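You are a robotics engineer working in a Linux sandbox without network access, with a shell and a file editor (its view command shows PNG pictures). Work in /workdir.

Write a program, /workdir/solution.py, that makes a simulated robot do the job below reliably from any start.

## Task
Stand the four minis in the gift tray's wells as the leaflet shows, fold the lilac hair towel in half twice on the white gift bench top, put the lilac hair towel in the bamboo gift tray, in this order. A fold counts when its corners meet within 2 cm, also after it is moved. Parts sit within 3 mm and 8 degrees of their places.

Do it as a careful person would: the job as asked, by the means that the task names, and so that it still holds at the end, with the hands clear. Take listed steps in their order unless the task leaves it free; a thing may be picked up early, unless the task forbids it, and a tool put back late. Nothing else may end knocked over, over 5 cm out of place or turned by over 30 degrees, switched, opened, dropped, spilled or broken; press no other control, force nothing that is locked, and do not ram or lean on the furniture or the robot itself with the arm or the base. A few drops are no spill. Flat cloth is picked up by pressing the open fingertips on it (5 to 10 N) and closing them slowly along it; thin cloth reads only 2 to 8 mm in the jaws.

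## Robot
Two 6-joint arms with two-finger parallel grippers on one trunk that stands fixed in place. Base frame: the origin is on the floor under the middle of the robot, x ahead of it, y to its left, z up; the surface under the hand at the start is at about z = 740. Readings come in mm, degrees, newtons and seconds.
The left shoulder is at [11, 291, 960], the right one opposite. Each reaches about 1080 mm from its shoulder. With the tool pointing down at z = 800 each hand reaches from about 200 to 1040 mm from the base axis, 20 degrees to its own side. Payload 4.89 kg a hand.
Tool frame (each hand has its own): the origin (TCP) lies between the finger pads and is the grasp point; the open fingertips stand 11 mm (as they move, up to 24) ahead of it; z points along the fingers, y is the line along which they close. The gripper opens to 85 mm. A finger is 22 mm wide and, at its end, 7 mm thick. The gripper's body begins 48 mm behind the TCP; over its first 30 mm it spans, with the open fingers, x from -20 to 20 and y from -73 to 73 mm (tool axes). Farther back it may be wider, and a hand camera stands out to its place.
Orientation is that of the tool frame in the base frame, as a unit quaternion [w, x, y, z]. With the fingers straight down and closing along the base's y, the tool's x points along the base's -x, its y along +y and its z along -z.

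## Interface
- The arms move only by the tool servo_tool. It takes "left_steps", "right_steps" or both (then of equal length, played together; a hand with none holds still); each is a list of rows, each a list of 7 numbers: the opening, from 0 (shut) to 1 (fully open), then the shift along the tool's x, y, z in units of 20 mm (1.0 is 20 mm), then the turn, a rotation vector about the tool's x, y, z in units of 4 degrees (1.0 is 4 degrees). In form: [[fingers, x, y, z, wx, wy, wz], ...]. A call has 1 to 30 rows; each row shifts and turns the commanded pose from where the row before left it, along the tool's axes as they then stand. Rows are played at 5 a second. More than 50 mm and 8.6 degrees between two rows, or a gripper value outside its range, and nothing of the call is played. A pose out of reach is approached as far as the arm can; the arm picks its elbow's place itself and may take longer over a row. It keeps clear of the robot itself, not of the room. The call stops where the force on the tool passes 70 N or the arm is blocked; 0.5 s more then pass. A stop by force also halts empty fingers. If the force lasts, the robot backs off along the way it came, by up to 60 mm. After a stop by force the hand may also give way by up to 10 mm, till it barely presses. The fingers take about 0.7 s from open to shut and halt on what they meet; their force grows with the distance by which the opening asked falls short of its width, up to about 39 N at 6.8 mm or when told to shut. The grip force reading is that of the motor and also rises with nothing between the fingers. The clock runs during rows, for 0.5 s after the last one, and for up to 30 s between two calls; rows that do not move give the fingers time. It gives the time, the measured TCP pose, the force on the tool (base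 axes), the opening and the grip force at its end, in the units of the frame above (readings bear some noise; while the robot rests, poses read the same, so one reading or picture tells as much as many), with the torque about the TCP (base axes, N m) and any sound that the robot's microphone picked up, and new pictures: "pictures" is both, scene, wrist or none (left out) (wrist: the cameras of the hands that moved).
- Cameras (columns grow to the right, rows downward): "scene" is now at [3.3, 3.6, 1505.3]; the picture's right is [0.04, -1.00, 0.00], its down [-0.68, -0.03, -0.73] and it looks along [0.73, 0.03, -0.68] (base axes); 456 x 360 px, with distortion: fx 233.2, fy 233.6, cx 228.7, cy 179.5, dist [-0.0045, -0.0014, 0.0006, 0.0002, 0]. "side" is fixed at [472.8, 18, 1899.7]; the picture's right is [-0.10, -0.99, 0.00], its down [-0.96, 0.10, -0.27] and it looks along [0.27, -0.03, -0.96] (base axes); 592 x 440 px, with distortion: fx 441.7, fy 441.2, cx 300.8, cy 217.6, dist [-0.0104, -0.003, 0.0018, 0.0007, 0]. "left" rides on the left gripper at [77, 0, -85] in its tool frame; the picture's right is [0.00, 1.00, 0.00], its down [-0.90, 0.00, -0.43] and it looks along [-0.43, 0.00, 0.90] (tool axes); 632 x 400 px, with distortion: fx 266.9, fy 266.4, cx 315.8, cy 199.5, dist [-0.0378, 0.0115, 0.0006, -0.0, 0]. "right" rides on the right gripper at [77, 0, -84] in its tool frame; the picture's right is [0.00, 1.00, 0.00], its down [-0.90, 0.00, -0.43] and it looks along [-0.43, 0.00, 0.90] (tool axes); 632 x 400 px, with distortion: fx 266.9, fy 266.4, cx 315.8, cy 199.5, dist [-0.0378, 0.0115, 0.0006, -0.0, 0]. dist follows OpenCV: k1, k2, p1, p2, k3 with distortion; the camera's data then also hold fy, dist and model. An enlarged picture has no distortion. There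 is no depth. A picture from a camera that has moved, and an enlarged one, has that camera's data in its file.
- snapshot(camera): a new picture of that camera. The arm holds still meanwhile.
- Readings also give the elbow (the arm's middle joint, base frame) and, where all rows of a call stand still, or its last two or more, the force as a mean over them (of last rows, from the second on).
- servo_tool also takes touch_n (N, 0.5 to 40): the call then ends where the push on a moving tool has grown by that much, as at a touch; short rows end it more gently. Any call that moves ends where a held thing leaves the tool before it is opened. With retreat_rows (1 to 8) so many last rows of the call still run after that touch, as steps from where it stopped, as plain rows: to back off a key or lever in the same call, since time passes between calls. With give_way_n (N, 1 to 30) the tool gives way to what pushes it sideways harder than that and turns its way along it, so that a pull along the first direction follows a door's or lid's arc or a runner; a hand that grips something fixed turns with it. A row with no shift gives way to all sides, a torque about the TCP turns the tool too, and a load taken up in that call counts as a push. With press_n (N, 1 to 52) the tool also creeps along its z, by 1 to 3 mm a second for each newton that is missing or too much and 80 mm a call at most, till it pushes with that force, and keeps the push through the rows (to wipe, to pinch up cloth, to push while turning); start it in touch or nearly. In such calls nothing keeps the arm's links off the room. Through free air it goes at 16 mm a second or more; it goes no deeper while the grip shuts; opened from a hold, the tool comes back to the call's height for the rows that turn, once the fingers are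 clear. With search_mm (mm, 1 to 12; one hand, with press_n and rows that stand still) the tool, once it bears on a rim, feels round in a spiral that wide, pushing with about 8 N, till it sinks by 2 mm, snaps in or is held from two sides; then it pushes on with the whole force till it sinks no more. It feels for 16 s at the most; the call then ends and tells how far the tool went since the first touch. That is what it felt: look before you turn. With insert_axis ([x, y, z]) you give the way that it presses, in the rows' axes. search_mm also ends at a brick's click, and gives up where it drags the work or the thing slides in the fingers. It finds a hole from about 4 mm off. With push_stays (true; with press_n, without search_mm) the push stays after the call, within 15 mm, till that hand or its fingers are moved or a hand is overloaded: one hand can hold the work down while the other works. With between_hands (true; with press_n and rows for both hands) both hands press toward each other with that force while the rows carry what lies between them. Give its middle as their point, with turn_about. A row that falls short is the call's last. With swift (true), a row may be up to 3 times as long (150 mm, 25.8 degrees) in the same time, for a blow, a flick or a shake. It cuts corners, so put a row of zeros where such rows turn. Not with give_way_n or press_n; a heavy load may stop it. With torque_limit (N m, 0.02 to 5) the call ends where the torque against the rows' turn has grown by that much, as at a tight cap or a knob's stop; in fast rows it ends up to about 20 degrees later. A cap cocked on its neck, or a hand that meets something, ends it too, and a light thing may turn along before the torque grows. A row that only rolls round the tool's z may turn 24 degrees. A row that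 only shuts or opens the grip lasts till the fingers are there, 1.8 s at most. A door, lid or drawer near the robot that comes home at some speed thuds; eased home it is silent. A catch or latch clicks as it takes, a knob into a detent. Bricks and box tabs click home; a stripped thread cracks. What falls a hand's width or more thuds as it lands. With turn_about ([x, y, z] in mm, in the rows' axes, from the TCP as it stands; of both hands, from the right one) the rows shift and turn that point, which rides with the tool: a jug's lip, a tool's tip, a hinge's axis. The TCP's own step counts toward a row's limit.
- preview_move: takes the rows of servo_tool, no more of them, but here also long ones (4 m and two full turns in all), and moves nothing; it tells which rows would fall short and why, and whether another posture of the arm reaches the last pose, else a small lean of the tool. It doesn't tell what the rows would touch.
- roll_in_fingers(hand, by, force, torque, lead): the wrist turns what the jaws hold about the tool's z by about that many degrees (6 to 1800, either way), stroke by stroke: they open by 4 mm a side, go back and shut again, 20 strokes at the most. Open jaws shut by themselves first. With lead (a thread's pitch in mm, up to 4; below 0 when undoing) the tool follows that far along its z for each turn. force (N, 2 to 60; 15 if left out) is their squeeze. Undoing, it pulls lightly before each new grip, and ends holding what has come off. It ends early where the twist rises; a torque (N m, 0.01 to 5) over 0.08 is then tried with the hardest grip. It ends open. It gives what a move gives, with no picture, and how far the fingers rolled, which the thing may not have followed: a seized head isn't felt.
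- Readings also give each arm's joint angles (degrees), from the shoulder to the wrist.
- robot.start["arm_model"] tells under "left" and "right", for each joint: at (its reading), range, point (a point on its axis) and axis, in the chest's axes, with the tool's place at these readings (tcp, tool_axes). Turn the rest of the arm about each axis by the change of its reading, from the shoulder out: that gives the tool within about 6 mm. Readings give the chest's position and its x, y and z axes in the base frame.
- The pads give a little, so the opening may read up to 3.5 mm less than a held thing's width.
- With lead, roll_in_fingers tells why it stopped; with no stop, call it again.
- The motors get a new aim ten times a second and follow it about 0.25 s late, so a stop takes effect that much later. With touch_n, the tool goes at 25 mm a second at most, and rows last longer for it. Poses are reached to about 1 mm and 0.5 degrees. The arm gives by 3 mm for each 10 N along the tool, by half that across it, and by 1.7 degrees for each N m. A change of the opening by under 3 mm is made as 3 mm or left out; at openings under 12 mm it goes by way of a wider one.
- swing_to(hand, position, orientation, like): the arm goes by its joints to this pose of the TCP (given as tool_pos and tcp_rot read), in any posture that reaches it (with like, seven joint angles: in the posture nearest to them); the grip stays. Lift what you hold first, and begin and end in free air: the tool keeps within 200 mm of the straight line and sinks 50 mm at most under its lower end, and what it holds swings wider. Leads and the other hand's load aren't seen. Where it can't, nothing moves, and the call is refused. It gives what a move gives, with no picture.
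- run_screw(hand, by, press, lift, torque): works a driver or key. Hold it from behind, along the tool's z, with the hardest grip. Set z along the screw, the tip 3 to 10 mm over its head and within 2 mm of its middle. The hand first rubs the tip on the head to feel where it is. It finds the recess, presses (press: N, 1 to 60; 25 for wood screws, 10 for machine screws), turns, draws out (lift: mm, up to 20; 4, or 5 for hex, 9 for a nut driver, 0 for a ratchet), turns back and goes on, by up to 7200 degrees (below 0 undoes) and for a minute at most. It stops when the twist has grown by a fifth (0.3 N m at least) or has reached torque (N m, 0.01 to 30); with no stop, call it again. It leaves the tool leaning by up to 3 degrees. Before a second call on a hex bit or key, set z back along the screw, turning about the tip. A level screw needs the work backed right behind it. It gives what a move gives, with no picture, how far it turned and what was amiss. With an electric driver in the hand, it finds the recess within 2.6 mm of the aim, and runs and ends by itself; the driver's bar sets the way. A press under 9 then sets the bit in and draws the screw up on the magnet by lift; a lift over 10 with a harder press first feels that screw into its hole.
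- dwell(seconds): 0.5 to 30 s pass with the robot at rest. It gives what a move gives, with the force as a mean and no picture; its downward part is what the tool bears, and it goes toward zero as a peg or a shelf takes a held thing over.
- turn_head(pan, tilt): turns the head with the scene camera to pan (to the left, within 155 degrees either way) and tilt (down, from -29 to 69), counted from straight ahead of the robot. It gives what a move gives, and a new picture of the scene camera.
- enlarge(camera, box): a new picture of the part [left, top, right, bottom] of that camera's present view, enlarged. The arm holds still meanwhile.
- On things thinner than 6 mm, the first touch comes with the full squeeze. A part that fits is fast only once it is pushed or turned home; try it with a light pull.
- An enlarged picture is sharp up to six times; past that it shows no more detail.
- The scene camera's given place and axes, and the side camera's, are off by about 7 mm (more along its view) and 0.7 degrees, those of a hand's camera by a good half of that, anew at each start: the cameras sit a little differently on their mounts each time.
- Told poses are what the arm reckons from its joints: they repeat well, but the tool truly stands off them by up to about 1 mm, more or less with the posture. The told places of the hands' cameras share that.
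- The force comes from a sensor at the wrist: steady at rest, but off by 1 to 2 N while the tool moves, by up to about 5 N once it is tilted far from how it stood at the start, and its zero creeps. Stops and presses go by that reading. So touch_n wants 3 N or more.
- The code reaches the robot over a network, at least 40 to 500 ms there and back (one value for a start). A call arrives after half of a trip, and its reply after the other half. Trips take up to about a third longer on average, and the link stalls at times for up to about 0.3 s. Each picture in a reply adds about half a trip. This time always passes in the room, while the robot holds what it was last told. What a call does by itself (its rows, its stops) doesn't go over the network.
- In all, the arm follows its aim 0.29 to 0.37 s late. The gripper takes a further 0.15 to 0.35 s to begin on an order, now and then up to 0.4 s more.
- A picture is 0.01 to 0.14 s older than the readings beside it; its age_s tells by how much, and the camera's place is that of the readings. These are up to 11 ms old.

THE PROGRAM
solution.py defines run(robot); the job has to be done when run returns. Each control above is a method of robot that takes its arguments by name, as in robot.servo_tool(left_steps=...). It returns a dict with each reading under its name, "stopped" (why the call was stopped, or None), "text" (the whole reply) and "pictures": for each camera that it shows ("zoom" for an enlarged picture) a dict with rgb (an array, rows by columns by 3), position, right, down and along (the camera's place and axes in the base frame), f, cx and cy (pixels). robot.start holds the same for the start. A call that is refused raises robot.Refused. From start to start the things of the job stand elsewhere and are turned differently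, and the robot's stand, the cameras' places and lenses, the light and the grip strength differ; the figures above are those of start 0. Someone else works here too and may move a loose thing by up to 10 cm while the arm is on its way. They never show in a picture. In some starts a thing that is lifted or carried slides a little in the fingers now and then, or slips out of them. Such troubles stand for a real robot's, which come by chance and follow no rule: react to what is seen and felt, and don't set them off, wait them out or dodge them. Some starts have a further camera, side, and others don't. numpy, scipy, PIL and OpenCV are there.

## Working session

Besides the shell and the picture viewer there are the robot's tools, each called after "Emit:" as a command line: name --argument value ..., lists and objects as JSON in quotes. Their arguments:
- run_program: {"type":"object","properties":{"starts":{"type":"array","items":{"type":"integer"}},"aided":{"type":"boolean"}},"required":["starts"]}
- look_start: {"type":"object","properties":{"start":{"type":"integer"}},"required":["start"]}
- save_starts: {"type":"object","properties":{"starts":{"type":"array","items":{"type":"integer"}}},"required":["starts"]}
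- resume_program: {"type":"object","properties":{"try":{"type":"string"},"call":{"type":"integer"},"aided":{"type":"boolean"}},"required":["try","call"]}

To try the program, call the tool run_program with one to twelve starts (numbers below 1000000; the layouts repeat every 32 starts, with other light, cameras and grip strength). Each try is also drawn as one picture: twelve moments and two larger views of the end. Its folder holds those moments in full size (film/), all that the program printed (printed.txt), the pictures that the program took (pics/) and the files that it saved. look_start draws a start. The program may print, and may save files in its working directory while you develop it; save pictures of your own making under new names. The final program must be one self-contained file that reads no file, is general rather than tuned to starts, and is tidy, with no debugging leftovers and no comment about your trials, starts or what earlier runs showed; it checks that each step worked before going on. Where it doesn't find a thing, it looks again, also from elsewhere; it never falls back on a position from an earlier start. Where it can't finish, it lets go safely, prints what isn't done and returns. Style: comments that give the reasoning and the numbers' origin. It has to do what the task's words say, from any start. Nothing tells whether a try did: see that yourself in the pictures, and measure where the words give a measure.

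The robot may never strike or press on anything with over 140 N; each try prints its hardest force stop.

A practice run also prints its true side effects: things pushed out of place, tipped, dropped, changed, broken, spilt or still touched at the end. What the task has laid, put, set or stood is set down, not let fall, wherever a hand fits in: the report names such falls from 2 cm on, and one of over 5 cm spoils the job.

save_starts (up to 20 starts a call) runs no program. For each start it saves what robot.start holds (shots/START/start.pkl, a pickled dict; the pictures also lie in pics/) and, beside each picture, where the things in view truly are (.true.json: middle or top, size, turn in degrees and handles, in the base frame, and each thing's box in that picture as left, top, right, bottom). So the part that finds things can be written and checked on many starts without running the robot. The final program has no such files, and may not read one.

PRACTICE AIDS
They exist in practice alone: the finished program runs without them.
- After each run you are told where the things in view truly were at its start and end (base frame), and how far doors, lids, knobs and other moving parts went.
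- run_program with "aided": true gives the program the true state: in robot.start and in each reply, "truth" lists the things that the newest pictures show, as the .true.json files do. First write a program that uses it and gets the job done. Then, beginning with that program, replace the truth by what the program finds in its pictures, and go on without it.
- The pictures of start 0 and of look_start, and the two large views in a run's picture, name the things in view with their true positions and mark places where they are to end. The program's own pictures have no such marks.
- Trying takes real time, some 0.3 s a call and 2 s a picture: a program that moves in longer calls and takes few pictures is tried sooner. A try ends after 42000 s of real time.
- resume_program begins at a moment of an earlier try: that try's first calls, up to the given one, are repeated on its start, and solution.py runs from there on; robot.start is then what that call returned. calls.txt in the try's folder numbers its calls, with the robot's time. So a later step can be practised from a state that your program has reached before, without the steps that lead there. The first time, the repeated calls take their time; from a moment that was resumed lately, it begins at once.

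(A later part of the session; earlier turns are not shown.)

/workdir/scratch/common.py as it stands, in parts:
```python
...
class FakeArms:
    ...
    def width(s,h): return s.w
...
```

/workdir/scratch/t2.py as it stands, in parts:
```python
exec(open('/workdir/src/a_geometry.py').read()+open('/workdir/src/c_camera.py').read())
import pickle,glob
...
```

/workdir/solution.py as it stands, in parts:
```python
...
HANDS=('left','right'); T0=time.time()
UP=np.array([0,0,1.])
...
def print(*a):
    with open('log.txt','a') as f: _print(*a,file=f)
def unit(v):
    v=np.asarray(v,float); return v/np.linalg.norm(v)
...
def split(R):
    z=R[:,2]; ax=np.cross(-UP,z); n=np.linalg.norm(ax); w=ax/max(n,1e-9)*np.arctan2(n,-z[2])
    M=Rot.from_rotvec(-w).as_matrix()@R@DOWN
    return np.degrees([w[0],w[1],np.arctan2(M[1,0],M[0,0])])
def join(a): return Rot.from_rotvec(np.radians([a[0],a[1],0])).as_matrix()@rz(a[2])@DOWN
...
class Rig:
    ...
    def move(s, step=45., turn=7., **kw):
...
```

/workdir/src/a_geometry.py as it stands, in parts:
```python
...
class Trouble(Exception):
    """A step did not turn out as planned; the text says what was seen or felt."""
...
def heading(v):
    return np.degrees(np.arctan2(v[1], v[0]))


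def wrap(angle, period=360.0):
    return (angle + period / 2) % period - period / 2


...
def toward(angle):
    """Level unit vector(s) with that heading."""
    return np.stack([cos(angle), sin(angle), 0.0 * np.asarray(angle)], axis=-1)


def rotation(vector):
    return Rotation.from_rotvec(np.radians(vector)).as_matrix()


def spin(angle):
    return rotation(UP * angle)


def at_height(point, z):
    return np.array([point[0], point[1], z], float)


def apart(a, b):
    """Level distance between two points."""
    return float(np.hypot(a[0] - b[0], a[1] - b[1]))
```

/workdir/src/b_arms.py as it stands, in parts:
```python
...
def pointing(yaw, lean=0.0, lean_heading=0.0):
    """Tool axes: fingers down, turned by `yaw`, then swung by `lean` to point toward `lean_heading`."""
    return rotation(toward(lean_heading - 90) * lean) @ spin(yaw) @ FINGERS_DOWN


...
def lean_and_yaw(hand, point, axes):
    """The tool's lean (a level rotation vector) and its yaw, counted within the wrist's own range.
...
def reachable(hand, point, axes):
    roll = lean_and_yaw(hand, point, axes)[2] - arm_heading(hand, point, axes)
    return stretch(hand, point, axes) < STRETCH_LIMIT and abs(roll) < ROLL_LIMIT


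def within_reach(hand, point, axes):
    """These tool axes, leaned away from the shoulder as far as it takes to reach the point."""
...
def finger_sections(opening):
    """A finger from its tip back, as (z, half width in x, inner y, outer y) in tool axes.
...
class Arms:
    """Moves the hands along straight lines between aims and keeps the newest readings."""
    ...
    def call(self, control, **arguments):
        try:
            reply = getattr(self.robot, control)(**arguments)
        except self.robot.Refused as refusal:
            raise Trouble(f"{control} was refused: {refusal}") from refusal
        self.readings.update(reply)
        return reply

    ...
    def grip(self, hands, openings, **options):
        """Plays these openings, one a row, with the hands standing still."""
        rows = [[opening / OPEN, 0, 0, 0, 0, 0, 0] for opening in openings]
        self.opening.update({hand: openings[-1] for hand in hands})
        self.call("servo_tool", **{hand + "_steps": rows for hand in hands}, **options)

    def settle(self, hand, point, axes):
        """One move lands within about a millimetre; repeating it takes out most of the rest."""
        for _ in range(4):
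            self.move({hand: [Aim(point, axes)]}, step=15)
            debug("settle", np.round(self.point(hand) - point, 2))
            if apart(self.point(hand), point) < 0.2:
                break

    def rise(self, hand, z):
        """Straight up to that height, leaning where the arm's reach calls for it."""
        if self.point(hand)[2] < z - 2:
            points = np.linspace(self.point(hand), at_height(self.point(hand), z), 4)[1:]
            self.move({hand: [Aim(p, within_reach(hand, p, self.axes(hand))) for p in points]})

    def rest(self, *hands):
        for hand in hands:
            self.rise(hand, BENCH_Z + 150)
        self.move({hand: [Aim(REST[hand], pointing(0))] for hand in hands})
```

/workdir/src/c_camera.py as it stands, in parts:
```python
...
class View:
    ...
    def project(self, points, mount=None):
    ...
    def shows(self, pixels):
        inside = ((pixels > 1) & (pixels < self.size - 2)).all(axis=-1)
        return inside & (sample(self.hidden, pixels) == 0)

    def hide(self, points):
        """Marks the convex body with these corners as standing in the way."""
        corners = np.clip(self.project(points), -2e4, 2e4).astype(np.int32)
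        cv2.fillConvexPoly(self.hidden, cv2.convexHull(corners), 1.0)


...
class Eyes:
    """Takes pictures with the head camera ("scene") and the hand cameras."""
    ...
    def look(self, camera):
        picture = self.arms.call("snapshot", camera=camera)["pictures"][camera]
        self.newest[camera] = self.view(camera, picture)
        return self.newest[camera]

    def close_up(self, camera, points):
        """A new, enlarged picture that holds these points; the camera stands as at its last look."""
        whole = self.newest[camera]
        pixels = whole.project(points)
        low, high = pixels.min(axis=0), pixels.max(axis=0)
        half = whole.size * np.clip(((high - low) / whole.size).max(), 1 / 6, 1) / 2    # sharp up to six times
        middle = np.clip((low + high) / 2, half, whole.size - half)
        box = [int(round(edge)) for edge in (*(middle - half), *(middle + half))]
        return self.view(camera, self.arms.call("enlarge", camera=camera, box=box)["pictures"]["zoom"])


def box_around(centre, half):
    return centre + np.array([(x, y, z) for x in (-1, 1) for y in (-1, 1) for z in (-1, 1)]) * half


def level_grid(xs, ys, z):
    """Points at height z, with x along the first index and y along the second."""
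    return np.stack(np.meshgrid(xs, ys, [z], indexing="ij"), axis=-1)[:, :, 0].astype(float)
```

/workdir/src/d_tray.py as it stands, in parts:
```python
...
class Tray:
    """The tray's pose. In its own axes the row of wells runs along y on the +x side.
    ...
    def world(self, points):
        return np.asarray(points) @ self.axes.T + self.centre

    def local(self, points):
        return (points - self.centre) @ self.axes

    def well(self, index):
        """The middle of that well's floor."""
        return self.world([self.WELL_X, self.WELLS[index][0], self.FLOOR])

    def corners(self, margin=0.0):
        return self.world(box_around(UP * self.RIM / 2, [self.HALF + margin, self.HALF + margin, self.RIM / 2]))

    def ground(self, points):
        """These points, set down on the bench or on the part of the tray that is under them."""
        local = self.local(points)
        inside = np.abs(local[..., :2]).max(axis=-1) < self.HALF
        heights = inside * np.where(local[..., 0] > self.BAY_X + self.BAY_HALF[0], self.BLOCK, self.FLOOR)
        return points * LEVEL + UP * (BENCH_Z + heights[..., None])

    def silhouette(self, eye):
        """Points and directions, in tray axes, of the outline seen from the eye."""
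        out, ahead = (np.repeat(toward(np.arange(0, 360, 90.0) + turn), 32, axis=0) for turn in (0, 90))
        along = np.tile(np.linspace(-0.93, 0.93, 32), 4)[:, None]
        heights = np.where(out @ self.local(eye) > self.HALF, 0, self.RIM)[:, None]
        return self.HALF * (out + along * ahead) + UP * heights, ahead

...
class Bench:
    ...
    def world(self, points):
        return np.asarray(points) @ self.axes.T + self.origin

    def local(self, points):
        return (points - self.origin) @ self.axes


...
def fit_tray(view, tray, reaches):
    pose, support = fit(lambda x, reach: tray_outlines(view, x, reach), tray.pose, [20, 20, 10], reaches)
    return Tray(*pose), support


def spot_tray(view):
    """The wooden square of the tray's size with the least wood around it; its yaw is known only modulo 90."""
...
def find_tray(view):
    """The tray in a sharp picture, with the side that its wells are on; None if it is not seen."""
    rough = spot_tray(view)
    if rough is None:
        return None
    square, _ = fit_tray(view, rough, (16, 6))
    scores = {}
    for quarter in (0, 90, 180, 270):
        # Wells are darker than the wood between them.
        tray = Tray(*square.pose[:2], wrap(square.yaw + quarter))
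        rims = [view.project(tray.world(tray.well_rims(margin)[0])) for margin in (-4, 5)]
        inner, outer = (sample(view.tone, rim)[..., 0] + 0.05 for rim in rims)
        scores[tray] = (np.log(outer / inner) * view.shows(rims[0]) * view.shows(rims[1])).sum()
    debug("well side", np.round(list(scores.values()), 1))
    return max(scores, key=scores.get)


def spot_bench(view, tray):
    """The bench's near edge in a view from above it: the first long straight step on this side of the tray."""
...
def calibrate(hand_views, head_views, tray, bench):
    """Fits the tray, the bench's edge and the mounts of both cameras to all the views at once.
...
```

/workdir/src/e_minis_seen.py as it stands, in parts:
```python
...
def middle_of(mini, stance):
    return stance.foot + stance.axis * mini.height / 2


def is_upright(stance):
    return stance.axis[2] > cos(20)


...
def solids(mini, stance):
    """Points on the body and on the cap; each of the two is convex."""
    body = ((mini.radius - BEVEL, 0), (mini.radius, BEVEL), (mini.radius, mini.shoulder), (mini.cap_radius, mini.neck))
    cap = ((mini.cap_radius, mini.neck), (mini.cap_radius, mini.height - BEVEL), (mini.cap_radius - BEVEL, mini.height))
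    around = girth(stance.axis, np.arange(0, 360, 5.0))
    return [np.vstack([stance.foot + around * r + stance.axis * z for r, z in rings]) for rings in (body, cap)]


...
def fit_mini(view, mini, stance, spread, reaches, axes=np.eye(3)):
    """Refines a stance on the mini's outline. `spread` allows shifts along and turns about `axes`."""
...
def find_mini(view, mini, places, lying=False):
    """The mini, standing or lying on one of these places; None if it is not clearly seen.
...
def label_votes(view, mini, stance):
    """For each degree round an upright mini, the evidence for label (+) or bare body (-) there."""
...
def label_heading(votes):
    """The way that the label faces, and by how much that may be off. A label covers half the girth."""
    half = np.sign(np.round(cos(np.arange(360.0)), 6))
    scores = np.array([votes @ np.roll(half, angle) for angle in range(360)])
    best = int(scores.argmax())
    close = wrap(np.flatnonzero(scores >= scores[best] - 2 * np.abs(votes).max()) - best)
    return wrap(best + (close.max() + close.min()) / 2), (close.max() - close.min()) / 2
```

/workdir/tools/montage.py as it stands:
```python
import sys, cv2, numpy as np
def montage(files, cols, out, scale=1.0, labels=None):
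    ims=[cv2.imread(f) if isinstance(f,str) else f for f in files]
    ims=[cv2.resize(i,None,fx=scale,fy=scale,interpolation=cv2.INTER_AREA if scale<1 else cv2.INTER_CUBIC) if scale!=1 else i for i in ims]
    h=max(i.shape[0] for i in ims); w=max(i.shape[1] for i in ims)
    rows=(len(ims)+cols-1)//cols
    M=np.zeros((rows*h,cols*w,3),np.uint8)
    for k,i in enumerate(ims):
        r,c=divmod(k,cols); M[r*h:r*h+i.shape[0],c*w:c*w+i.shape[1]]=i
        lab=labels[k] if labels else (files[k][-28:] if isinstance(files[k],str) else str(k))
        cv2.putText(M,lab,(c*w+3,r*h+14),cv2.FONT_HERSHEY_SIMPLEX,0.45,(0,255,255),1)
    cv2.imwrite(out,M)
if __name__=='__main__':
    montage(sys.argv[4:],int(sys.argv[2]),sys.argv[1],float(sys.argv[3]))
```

```bash
cd /workdir && python3 - <<'EOF'
p='src/d_tray.py'; s=open(p).read()
s+='''

class Site:
    """Keeps track of the tray and the bench's edge."""

    def __init__(self, arms, eyes):
        self.arms, self.eyes = arms, eyes
        self.tray = self.bench = None

    def survey(self):
        """Finds both and calibrates the cameras on them."""
        self.arms.rest(*HANDS)
        head_view = self.overview()
        # The three views are shifted as well as turned; turns alone would not show the camera's roll.
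        views = [self.eyes.look_down(self.tray.centre + [x, y, 170], yaw)
                 for x, y, yaw in ((-60, -70, -100), (30, 0, 0), (-60, 70, 100))]
        bench = spot_bench(views[2], self.tray) or spot_bench(views[0], self.tray)
        if bench is None:
            raise Trouble("the bench's edge is not in sight")
        # The towel will be folded to the tray's left, so the edge is measured there too.
        fold_place = bench.world([0, bench.local(self.tray.centre)[1] + 400, BENCH_Z])
        edge_views = [self.eyes.look_down(fold_place + UP * 150, 100)]
        self.arms.rest("right")
        edge_views.append(self.eyes.close_up("scene", box_around(fold_place, [100, 300, 0])))
        self.tray, self.bench = calibrate(views + edge_views[:1], [head_view, edge_views[1]], self.tray, bench)
        if min(fit_tray(view, self.tray, (2,))[1] for view in (*views, head_view)) < 0.6:
            raise Trouble("the views of the tray do not agree")

    def overview(self):
        """A sharp head camera view of the tray and its surroundings; turns the head if the tray is not in sight."""
        for pan in (None, 0, -35, 35):
            if pan is not None:
                self.arms.call("turn_head", pan=pan, tilt=42)
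            rough = spot_tray(self.eyes.look("scene"))
            if rough is not None:
                view = self.eyes.close_up("scene", box_around(rough.centre + [0, -110, 40], [200, 270, 50]))
                tray = find_tray(view)
                if tray is not None:
                    self.tray = tray
                    return view
        raise Trouble("the tray is not in sight")

    def track_tray(self, view):
        """Follows the tray in a new view. Returns whether it is in sight near the place where it was."""
        tray, support = fit_tray(view, self.tray, (20, 6, 3, 2))
        debug("tray", np.round(tray.pose, 2), round(support, 2))
        if support > 0.55:
            self.tray = tray
        return support > 0.55
'''
s=s.replace("    return max(scores, key=scores.get)","    tray, support = fit_tray(view, max(scores, key=scores.get), (3, 2))\n    return tray if support > 0.5 else None")
open(p,'w').write(s)
p='src/c_camera.py'; s=open(p).read()
s=s.replace('''    def close_up(self''','''    def look_down(self, point, yaw):
        """The right hand camera's view with the open hand at that point."""
        self.arms.move({"right": [Aim(point, within_reach("right", point, pointing(yaw)), OPEN)]})
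        return self.look("right")

    def close_up(self''')
open(p,'w').write(s)
EOF
cat > src/f_minis.py <<'EOF'


# ---------------------------------------------------------------------------------------------
# Standing the minis in their wells
# ---------------------------------------------------------------------------------------------

HOVER_Z = BENCH_Z + 135            # open fingertips clear the tallest mini by 3 cm


def gripper_points(point, axes, opening):
    """Points on the fingers, the gripper's body and the hand camera's housing."""
    sections = finger_sections(opening)
    sections = np.vstack([np.linspace(a, b, 4) for a, b in zip(sections, sections[1:])])
    own = [(x * half, side * y, z) for z, half, *ys in sections for x in (-1, 0, 1) for y in ys for side in (-1, 1)]
    return point + np.vstack([own, box_around(np.array([77, 0, -95]), [25, 25, 25])]) @ axes.T


class Minis:
    """Brings the minis to their wells with the right hand."""

    def __init__(self, arms, eyes, site):
        self.arms, self.eyes, self.site = arms, eyes, site
        self.seen = {}             # each mini's stance when it was last in sight

    def stand(self, mini):
        """Looks and acts in turns, till the mini is seen seated with its label the right way."""
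        self.search(mini)
        for _ in range(5):
            turn = self.inspect(mini)
            if not is_upright(self.seen[mini]):
                self.set_upright(mini)
            elif not self.is_seated(mini) or abs(turn) > 4:     # half of the 8 degrees allowed
                self.bring(mini, turn)
            else:
                return
        raise Trouble(f"the {mini.name} does not come to stand as it should")

    def is_seated(self, mini):
        stance = self.seen[mini]
        return is_upright(stance) and np.linalg.norm(stance.foot - self.site.tray.well(mini.well)) < 3

    def scan(self, view, wanted):
        """Notes all minis that the view shows. Returns the label votes for the wanted one, if it is seen."""
        tray, votes = self.site.tray, None
        places = level_grid(np.arange(0, 560, 4.0), np.arange(-900, 500, 4.0), 0).reshape(-1, 3)
        places = np.vstack([tray.ground(self.site.bench.world(places)), [tray.well(mini.well) for mini in MINIS]])
        # The brown bottle comes last, when the other bottles' brown caps are accounted for.
        for mini in sorted(MINIS, key=lambda mini: mini.colour is is_brown):
            stance = find_mini(view, mini, places)
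            if stance is None and mini is wanted:
                stance = find_mini(view, mini, places, lying=True)
            if stance is not None:
                self.seen[mini] = stance
                if mini is wanted:
                    votes = label_votes(view, mini, stance)
                    debug("seen", mini.name, np.round(stance.foot, 1), np.round(stance.axis, 2))
                for solid in solids(mini, stance):
                    view.hide(solid)
        return votes

    def search(self, mini):
        """Finds the mini with the head camera or, failing that, from above with the hand camera."""
        self.arms.rest("right")
        if self.scan(self.site.overview(), mini) is not None:
            return
        for x, y in ((-60, -230), (-60, 0), (-160, -380), (60, -380), (-100, 250)):
            view = self.eyes.look_down(self.site.tray.centre + [x, y, 230], 0)
            if self.scan(view, mini) is not None:
                return
        raise Trouble(f"the {mini.name} is not in sight")

    def hover(self, mini, yaw):
        """Looks at the mini from right above it, which gives its place within a millimetre."""
        for _ in range(3):
            point = at_height(middle_of(mini, self.seen[mini]), HOVER_Z)
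            view = self.eyes.look_down(point, yaw)
            if apart(point, self.site.tray.centre) < 1.3 * Tray.HALF and not self.site.track_tray(view):
                raise Trouble("the tray is not where it was")
            votes = self.scan(view, mini)
            if votes is None:
                self.search(mini)
            elif apart(point, middle_of(mini, self.seen[mini])) < 15:
                return votes
        raise Trouble(f"the {mini.name} is not where it was")

    def inspect(self, mini):
        """Measures the mini's stance, and returns the turn that brings its label the right way.

        Only the label's two ends tell its heading. On a seated mini they face across the row, so
        the first look is from there; if it shows neither end, a look a quarter turn on does.
        """
        yaw = wrap(self.site.tray.yaw, 180)
        votes = self.hover(mini, yaw)
        if label_heading(votes)[1] > 3:
            votes = votes + self.hover(mini, yaw - np.copysign(90, yaw))
        label, doubt = label_heading(votes)
        debug("label", label, doubt)
        turn = wrap(self.site.tray.yaw + LABEL_YAW - label)
        return turn if abs(turn) > doubt else 0.0

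    def clearance(self, mini, points):
        """The least level gap between these points and the things around the mini, unless they pass above."""
        tray, bench = self.site.tray, self.site.bench

        def gap(level, top):
            return np.maximum(level, 10 * (points[:, 2] - top - 1)).min()

        gaps = [gap(np.abs(tray.local(points)[:, :2]).max(axis=1) - Tray.HALF, BENCH_Z + Tray.RIM)]
        # The leaflet stands somewhere behind the tray and the minis, and leans back by about 27 degrees.
        back = bench.local(np.vstack([tray.corners(10), self.seen[mini].foot + X * (mini.radius + 20)]))[:, 0].max()
        gaps.append((back + 0.5 * (points[:, 2] - BENCH_Z) - bench.local(points)[:, 0]).min())
        for other, stance in self.seen.items():
            discs = [(z, other.radius) for z in np.linspace(0, other.neck, 4)] + [(other.height, other.cap_radius)]
            for z, radius in discs if other is not mini else ():
                centre = stance.foot + stance.axis * z
                gaps.append(gap(np.hypot(*(points - centre).T[:2]) - radius,
                                centre[2] + radius * np.hypot(*stance.axis[:2])))
        return min(gaps)

    def room_for(self, mini, point, axes):
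        """The clearance of the opened gripper round a mini; more than 12 is as good as 12."""
        if not (reachable("right", point, axes) and reachable("right", point + UP * 50, axes)):
            return -np.inf
        return min(12, self.clearance(mini, gripper_points(point, axes, 2 * mini.radius + 14)))

    def plan_grip(self, mini, turn):
        """Tool axes to take the mini with and to put it down with.

        Where there is no room for the whole turn, the rest is left for a new grip in the well.
        """
        pick, put = (foot + UP * mini.hold for foot in (self.seen[mini].foot, self.site.tray.well(mini.well)))
        outward_heading = heading(pick - SHOULDER["right"])
        for shortfall in np.arange(0, 181, 30) * np.copysign(1, turn):
            for lean in (0, 8, 16, 24):
                choices = []
                for yaw in range(-180, 180, 10):
                    axes = pointing(yaw, lean, outward_heading)
                    turned = spin(turn - shortfall) @ axes
                    room = min(self.room_for(mini, pick, axes), self.room_for(mini, put, turned))
                    if room > 4:
                        choices.append((room - (yaw ** 2 + wrap(yaw + turn - shortfall) ** 2) / 1e4, axes, turned))
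                if choices:
                    debug("plan", turn, shortfall, lean, len(choices))
                    return max(choices, key=lambda choice: choice[0])[1:]
        raise Trouble(f"there is no room for the fingers round the {mini.name}")

    def take(self, mini, point, axes):
        """Comes down on the mini and grips it. Returns its stance in tool axes."""
        above = at_height(point, HOVER_Z)
        self.arms.move({"right": [Aim(above, within_reach("right", above, axes), 2 * mini.radius + 14),
                                  Aim(point + UP * 50, axes)]})
        if self.arms.move({"right": [Aim(point, axes)]}, step=5, touch_n=6):
            raise Trouble(f"the fingers met something on the way to the {mini.name}")
        # Asking for 4 less than the width squeezes with about 30 N.
        self.arms.grip(["right"], [2 * mini.radius + 4, 2 * mini.radius - 4, 2 * mini.radius - 4])
        self.check_grip(mini)
        point, axes = self.arms.point("right"), self.arms.axes("right")
        # The pads centre the mini along their own line.
        return Stance((self.seen[mini].foot - point) @ axes * [1, 0, 1], unit(self.seen[mini].axis @ axes * [1, 0, 1]))

    def check_grip(self, mini):
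        debug("grip", self.arms.width("right"), self.arms.readings["right_finger_force"])
        if not -3.5 < self.arms.width("right") - 2 * mini.radius < 4:
            raise Trouble(f"the {mini.name} is not in the fingers")

    def lowest_way(self, mini, start, goal):
        """Points for the foot: just above the rim and round the other minis, or over them if need be."""
        start, goal = (at_height(point, BENCH_Z + Tray.RIM + 12) for point in (start, goal))
        detours = sorted(goal + 80 * toward(np.arange(0, 360, 30.0)), key=lambda point: apart(point, start))
        for via in ((start + goal) / 2, *detours):
            track = np.vstack([np.linspace(start, via, 40), np.linspace(via, goal, 40)])
            if self.clearance(mini, track) > mini.radius + 22:      # the fingers need 16 of these
                return start, via, goal
        return start + UP * 70, goal + UP * 70, goal

    def bring(self, mini, turn):
        take_axes, put_axes = self.plan_grip(mini, turn)
        planned = self.seen[mini].foot
        # A last look, turned as for the grip: the camera's remaining error is then the same as at the well.
        self.hover(mini, lean_and_yaw("right", planned, take_axes)[2])
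        foot = self.seen[mini].foot
        if np.linalg.norm(foot - planned) > 5:
            return
        seated = self.is_seated(mini)
        held = self.take(mini, foot + UP * mini.hold, take_axes)
        if seated:
            # Lifted off the well's floor, it turns without taking the tray along.
            self.arms.move({"right": [Aim(foot + UP * 3 - axes @ held.foot, axes) for axes in (take_axes, put_axes)]})
        else:
            first, *others = self.lowest_way(mini, foot, self.site.tray.well(mini.well))
            aims = [Aim(first - take_axes @ held.foot, take_axes)]
            aims += [Aim(point - put_axes @ held.foot, put_axes) for point in others]
            self.arms.move({"right": [Aim(point, within_reach("right", point, axes)) for point, axes, _ in aims]}, step=25)
            held = self.aim_at_well(mini, held)
        self.lower_into_well(mini, held)
        self.release(mini)
        self.seen[mini] = Stance(self.site.tray.well(mini.well), UP)

    def aim_at_well(self, mini, held):
        """Measures the held mini and the tray in one picture, and brings the foot just above the well."""
        self.check_grip(mini)
        view = self.eyes.look("right")
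        point, axes = self.arms.point("right"), self.arms.axes("right")
        stance = Stance(point + axes @ held.foot, axes @ held.axis)
        firm, firm_support = fit_mini(view, mini, stance, [3, 3, 0.01, 0.01, 0.01, 0.01], (6, 3, 2), axes)
        slid, slid_support = fit_mini(view, mini, stance, [8, 1, 8, 0.01, 8, 0.01], (24, 12, 6, 3, 2), axes)
        debug("in hand", np.round(held.foot, 2), "firm", np.round((firm.foot - point) @ axes, 2), round(firm_support, 2),
              "slid", np.round((slid.foot - point) @ axes, 2), np.round(slid.axis @ axes, 3), round(slid_support, 2))
        # One view tells depth and tilt only roughly, so they are left alone unless the mini has clearly slid.
        stance = slid if slid_support > firm_support + 0.15 else firm
        if max(firm_support, slid_support) < 0.35:
            raise Trouble(f"the {mini.name} is not seen in the fingers")
        held = Stance((stance.foot - point) @ axes, stance.axis @ axes)
        for other, where in {**self.seen, mini: stance}.items():
            view.hide(np.vstack(solids(other, where)))
        if not self.site.track_tray(view):
            raise Trouble("the tray is not where it was")
        axes = rotation(np.degrees(np.cross(stance.axis, UP))) @ axes
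        mouth = self.site.tray.well(mini.well) + UP * (Tray.BLOCK - Tray.FLOOR)
        self.arms.move({"right": [Aim(mouth + UP * 14 - axes @ held.foot, axes)]})
        self.arms.settle("right", mouth + UP * 4 - axes @ held.foot, axes)
        return held

    def lower_into_well(self, mini, held):
        """Lowers the mini till it stands. If it bears on the well's rim instead, the hand feels for the well."""
        floor = self.site.tray.well(mini.well)[2] - (self.arms.axes("right") @ held.foot)[2]
        # Rows of 1.6 mm keep the push near 12 N at the touch, although a stop comes 0.3 s late.
        self.arms.move({"right": [Aim(at_height(self.arms.point("right"), floor - 2))]}, step=1.6, touch_n=4)
        debug("lowered", self.arms.point("right")[2] - floor, self.arms.readings["right_contact_force"])
        if self.arms.point("right")[2] > floor + 6:
            self.arms.grip(["right"], [self.arms.opening["right"]] * 5, press_n=8, search_mm=4,
                           insert_axis=(-UP @ self.arms.axes("right")).tolist())
            debug("searched", self.arms.point("right")[2] - floor, self.arms.readings["text"])
        if self.arms.point("right")[2] > floor + 6:
            raise Trouble(f"the {mini.name} does not go into its well")

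    def release(self, mini):
        self.arms.grip(["right"], [2 * mini.radius + 4, 2 * mini.radius + 14])
        self.arms.rise("right", HOVER_Z)

    def set_upright(self, mini):
        raise Trouble("lying")
EOF
cat > src/y_run.py <<'EOF'


# ---------------------------------------------------------------------------------------------
# The job
# ---------------------------------------------------------------------------------------------

def run(robot):
    arms = Arms(robot)
    eyes = Eyes(arms)
    site = Site(arms, eyes)
    minis = Minis(arms, eyes, site)
    site.survey()
    for mini in MINIS:
        minis.stand(mini)
    arms.rest("right")
EOF
cat > dev/z_debug.py <<'EOF'


import time, pickle, traceback
np.set_printoptions(precision=2, suppress=True, linewidth=200)
_T0 = time.time(); _META = []; _STATE = {'t': 0, 'calls': 0, 'truth': {}}
def debug(*a, level=1):
    if level == 1:
        with open('log.txt', 'a') as f: print(f"[c{_STATE['calls']} p{len(_META)} t{_STATE['t']:.0f}]", *a, file=f)
_view = Eyes.view
def _view2(self, camera, picture):
    v = _view(self, camera, picture)
    _META.append(dict(camera=camera, picture={k: x for k, x in picture.items() if k != 'rgb'}, mount=v.mount, white=v.white, call=_STATE['calls'],
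                      readings={k: x for k, x in self.arms.readings.items() if k.startswith(('left_', 'right_'))}, truth=dict(_STATE['truth'])))
    return v
Eyes.view = _view2
_call = Arms.call
def _call2(self, control, **a):
    r = _call(self, control, **a); _STATE['calls'] += 1; _STATE['t'] = r.get('t', _STATE['t'])
    for t in r.get('truth') or []: _STATE['truth'][t['name'] + ('_top' if 'top' in t else '')] = t
    return r
Arms.call = _call2
_run = run
def run(robot):
    try: _run(robot)
    except Exception:
        debug(traceback.format_exc()); print(traceback.format_exc()[-300:])
    debug('end, real', round(time.time() - _T0))
    pickle.dump(_META, open('meta.pkl', 'wb'))
EOF
cat > tools/build.py <<'EOF'
"""build.py dev [extra files] | final"""
import sys,glob,ast
src=''.join(open(f).read() for f in sorted(glob.glob('/workdir/src/[a-y]_*.py')))
if sys.argv[1]=='dev':
    src+=''.join(open(f).read() for f in sys.argv[2:])+open('/workdir/dev/z_debug.py').read()
else:
    lines=src.split('\n'); drop=set()
    for n in ast.walk(ast.parse(src)):
        if isinstance(n,ast.Expr) and isinstance(n.value,ast.Call) and getattr(n.value.func,'id','')=='debug':
            drop|=set(range(n.lineno-1,n.end_lineno))
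    src='\n'.join(l for i,l in enumerate(lines) if i not in drop); assert 'debug' not in src
compile(src,'solution.py','exec'); open('/workdir/solution.py','w').write(src); print(len(src.split('\n')),'lines')
EOF
python3 tools/build.py dev
```

```text
1128 lines
```

Emit:
run_program --starts '[4]'

```text
start 4: the program ran to its end; ended at 60 s after 32 calls; force stops 0; side effects: gift shampoo is still touched; picture: runs/015_start4/film.png
truly, at the start (base frame, mm): bamboo gift tray middle [802.0, -175.0, 756.0], turned -89.0 degrees; green mini shampoo bottle middle [720.0, -432.0, 784.0], turned 107.0 degrees; orange mini conditioner bottle middle [626.0, -440.0, 784.0], turned 168.0 degrees; brown mini hair oil bottle middle [633.0, -258.0, 774.0], turned 172.0 degrees; pink mini hair mask jar middle [884.0, -466.0, 763.0], turned 173.0 degrees; lilac hair towel middle [859.0, 282.0, 743.0], its own corners [[689.0, 83.0, 743.0], [979.0, 48.0, 743.0], [1032.0, 483.0, 743.0], [735.0, 516.0, 745.0]], 99% lying open; white gift bench top top [910.0, 100.0, 740.0], turned -90.0 degrees; bamboo gift tray top [801.0, -144.0, 746.0], turned -89.0 degrees
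truly, at the end (base frame, mm): bamboo gift tray middle [804.0, -180.0, 756.0], turned -90.0 degrees; green mini shampoo bottle middle [897.0, -274.0, 804.0], turned -89.0 degrees; orange mini conditioner bottle middle [626.0, -440.0, 784.0], turned 168.0 degrees; brown mini hair oil bottle middle [633.0, -258.0, 774.0], turned 172.0 degrees; pink mini hair mask jar middle [884.0, -466.0, 763.0], turned 173.0 degrees; lilac hair towel middle [859.0, 282.0, 743.0], its own corners [[689.0, 83.0, 743.0], [979.0, 48.0, 743.0], [1032.0, 483.0, 743.0], [735.0, 516.0, 745.0]], 99% lying open; white gift bench top top [910.0, 100.0, 740.0], turned -90.0 degrees; bamboo gift tray top [804.0, -149.0, 746.0], turned -90.0 degrees; gift set leaflet middle [1091.0, -212.0, 873.0], turned -93.0 degrees
^^^
  File "solution.py", line 1037, in bring
    self.lower_into_well(mini, held)
    ~~~~~~~~~~~~~~~~~~~~^^^^^^^^^^^^
  File "solution.py", line 1077, in lower_into_well
    raise Trouble(f"the {mini.name} does not go into its well")
<run_path>.Trouble: the green shampoo does not go into its well
```

```bash
cd /workdir && cut -c1-900 runs/015_start4/log.txt | head -50; ls runs/015_start4/pics/*.png | tail -20; python3 tools/montage.py scratch/m.png 3 0.8 $(ls runs/015_start4/pics/*right.png | tail -6)
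```

```text
[c3 p2 t3] well side [ 3.5 -6.3 -7.4 89. ]
[c13 p7 t24] calibrated [ 803.15 -174.66  -88.56  601.26    0.2    -1.82    0.14    2.09    0.05   -0.09   -0.36   -1.19  -10.33    7.26    0.19   -0.43    0.04] 0.9228100607111882
[c16 p9 t25] well side [ 2.1 -6.6 -7.5 90.9]
[c16 p9 t25] seen green shampoo [ 724.4 -433.2  740. ] [0. 0. 1.]
[c18 p10 t32] seen green shampoo [ 721.6 -432.3  740.1] [-0. -0.  1.]
[c18 p10 t32] label 19.5 1.5
[c18 p10 t32] plan 161.92930821163623 0.0 0 30
[c20 p11 t36] seen green shampoo [ 721.3 -432.3  740.1] [-0. -0.  1.]
[c23 p11 t44] grip 33.2 9.9
[c24 p11 t50] grip 33.2 9.8
[c25 p12 t50] in hand [-0.12 -0.   61.58] firm [-0.15  0.42 61.58] 0.52 slid [-15.89   0.41  60.88] [ 0.19  0.   -0.98] 0.71
[c25 p12 t50] tray [ 802.18 -175.27  -88.4 ] 0.71
[c27 p12 t53] settle [-0.06 -0.31  0.92]
[c28 p12 t53] settle [-0.16 -0.21 -0.78]
[c29 p12 t54] settle [ 0.84  0.79 -0.18]
[c30 p12 t55] settle [-0.16 -0.21 -0.08]
[c31 p12 t56] touch: stopped in row 4 (right hand): the force on the tool changed by as much as was asked; the commanded pose now lies on the row's line, as far along as the tool got
[c31 p12 t56] lowered 20.899077867641722 [-0.2, 1.0, -0.5]
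[c32 p12 t60] searched 11.7990778676417 t: 59.6
left_tool_pos: [480.0, 560.2, 980.3]
left_tcp_rot: [0.001, 0.001, 1.0, 0.0]
left_contact_force: [-0.4, 0.0, -0.1]
left_mean force: [-0.37, -0.04, 0.02]
left_ft_torque: [0.01, -0.05, 0.01]
left_width: 85.3
left_finger_force: 0.1
left_joint angles: [-36.1, -4.8, 0.0, 119.1, 114.4, 90.0, -36.2]
left_elbow: [35.0, 392.9, 1384.1]
right_tool_pos: [897.8, -271.8, 820.6]
right_tcp_rot: [-0.071, -0.652, 0.752, -0.067]
right_contact_force: [0.0, 1.2, 0.2]
right_mean force: [-0.08, 2.58, 4.13]
right_ft_torque: [-0.12, -0.07, 0.02]
right_width: 33.2
right_finger_force: 9.9
right_joint angles: [4.1, 61.9, 0.0, 42.7, 102.7, 101.0, -77.6]
right_elbow: [432.8, -386.0, 1160.0]
right joints allow a turn about the tool's z of: [250.0, -90.0]
the right tool went since the first touch: [0.0, 2.0, -8.2]
chest position: [-0.2, -0.0, 959.9]
chest axes: [[1.0, 0.0, 0.0], [0.0, 1.0, 0.0], [0.0, 0.0, 1.0]]
head pan, tilt: [5.4, 43.8]
stopped in row 5 (right hand): it sank and bears again, or is held from two sides; the commanded pose is now the measured one
[c32 p12 t60] Traceback (most recent call last):
  File "solution.py", line 1123, in run
    try: _run(robot)
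         ~~~~^^^^^^^
  File "solution.py", line 1098, in run
    minis.stand(mini)
    ~~~~~~~~~~~^^^^^^
runs/015_start4/pics/000_left.png
runs/015_start4/pics/000_right.png
runs/015_start4/pics/000_scene.png
runs/015_start4/pics/000_side.png
runs/015_start4/pics/002_scene.png
runs/015_start4/pics/003_zoom.png
runs/015_start4/pics/006_right.png
runs/015_start4/pics/008_right.png
runs/015_start4/pics/011_right.png
runs/015_start4/pics/013_right.png
runs/015_start4/pics/016_zoom.png
runs/015_start4/pics/018_scene.png
runs/015_start4/pics/019_zoom.png
runs/015_start4/pics/022_right.png
runs/015_start4/pics/024_right.png
runs/015_start4/pics/031_right.png
```

View /workdir/scratch/m.png

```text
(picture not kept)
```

```bash
cd /workdir && cat > scratch/load.py <<'EOF'
import glob,pickle,time,json,sys
debug=lambda *a,**k:None
for f in sorted(glob.glob('/workdir/src/[a-y]_*.py')): exec(compile(open(f).read(),f,'exec'))
np.set_printoptions(precision=2,suppress=True,linewidth=220)
sys.path.insert(0,'/workdir/tools'); from montage import montage
def load(run):
    d=glob.glob(f'/workdir/runs/{run}')[0]; M=pickle.load(open(d+'/meta.pkl','rb'))
    F=[f for f in sorted(glob.glob(d+'/pics/*.png')) if not f.split('/')[-1].startswith('000_')]
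    F=F[len(F)-len(M):]; out=[]
    for m,f in zip(M,F):
        a=Arms.__new__(Arms); a.readings=m['readings']; e=Eyes(a); e.mounts[m['camera']]=m['mount']
        e.newest[m['camera']]=type('W',(),dict(white=m['white']))
        v=e.view(m['camera'],dict(m['picture'],rgb=cv2.imread(f)[...,::-1])); v.arms=a; v.file=f; v.truth=m['truth']; v.call=m['call']; v.camera=m['camera']; out.append(v)
    return [None]+out
def bgr(v,g=210): return np.clip(v.tone*g,0,255).astype(np.uint8)[...,::-1].copy()
def crop(v,sets,k,pad=12,g=210):
    P=[v.project(p) for p in sets]; Q=np.vstack(P); lo=np.maximum(Q.min(0)-pad,0).astype(int); hi=(Q.max(0)+pad).astype(int)
    im=cv2.resize(bgr(v,g)[lo[1]:hi[1],lo[0]:hi[0]],None,fx=k,fy=k,interpolation=cv2.INTER_CUBIC)
    for Pi,c in zip(P,[(255,80,0),(0,255,255),(0,0,255),(0,255,0)]):
        for p in Pi: cv2.circle(im,tuple(np.round((p-lo+.5)*k-.5).astype(int).tolist()),1,c,-1)
    return im
def sil(v,m,st): return np.vstack([silhouette(v,so)[0] for so in solids(m,st)])
EOF
cat > scratch/t6.py <<'EOF'
exec(open('/workdir/scratch/load.py').read())
V=load('015_start4'); v=V[12]; m=MINIS[0]; p,R=v.arms.point('right'),v.arms.axes('right')
st=Stance(p+R@[-0.12,0,61.58],-R[:,2])
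slid,su=fit_mini(v,m,st,[8, 1, 8, 0.01, 8, 0.01], (24, 12, 6, 3, 2), R)
montage([crop(v,[sil(v,m,st)],4,30,420),crop(v,[sil(v,m,slid)],4,30,420),crop(V[11],[sil(V[11],m,Stance(np.array([721.3,-432.3,740]),UP))],7,15)],3,'scratch/m.png')
EOF
python3 scratch/t6.py
```

```text
(no output)
```

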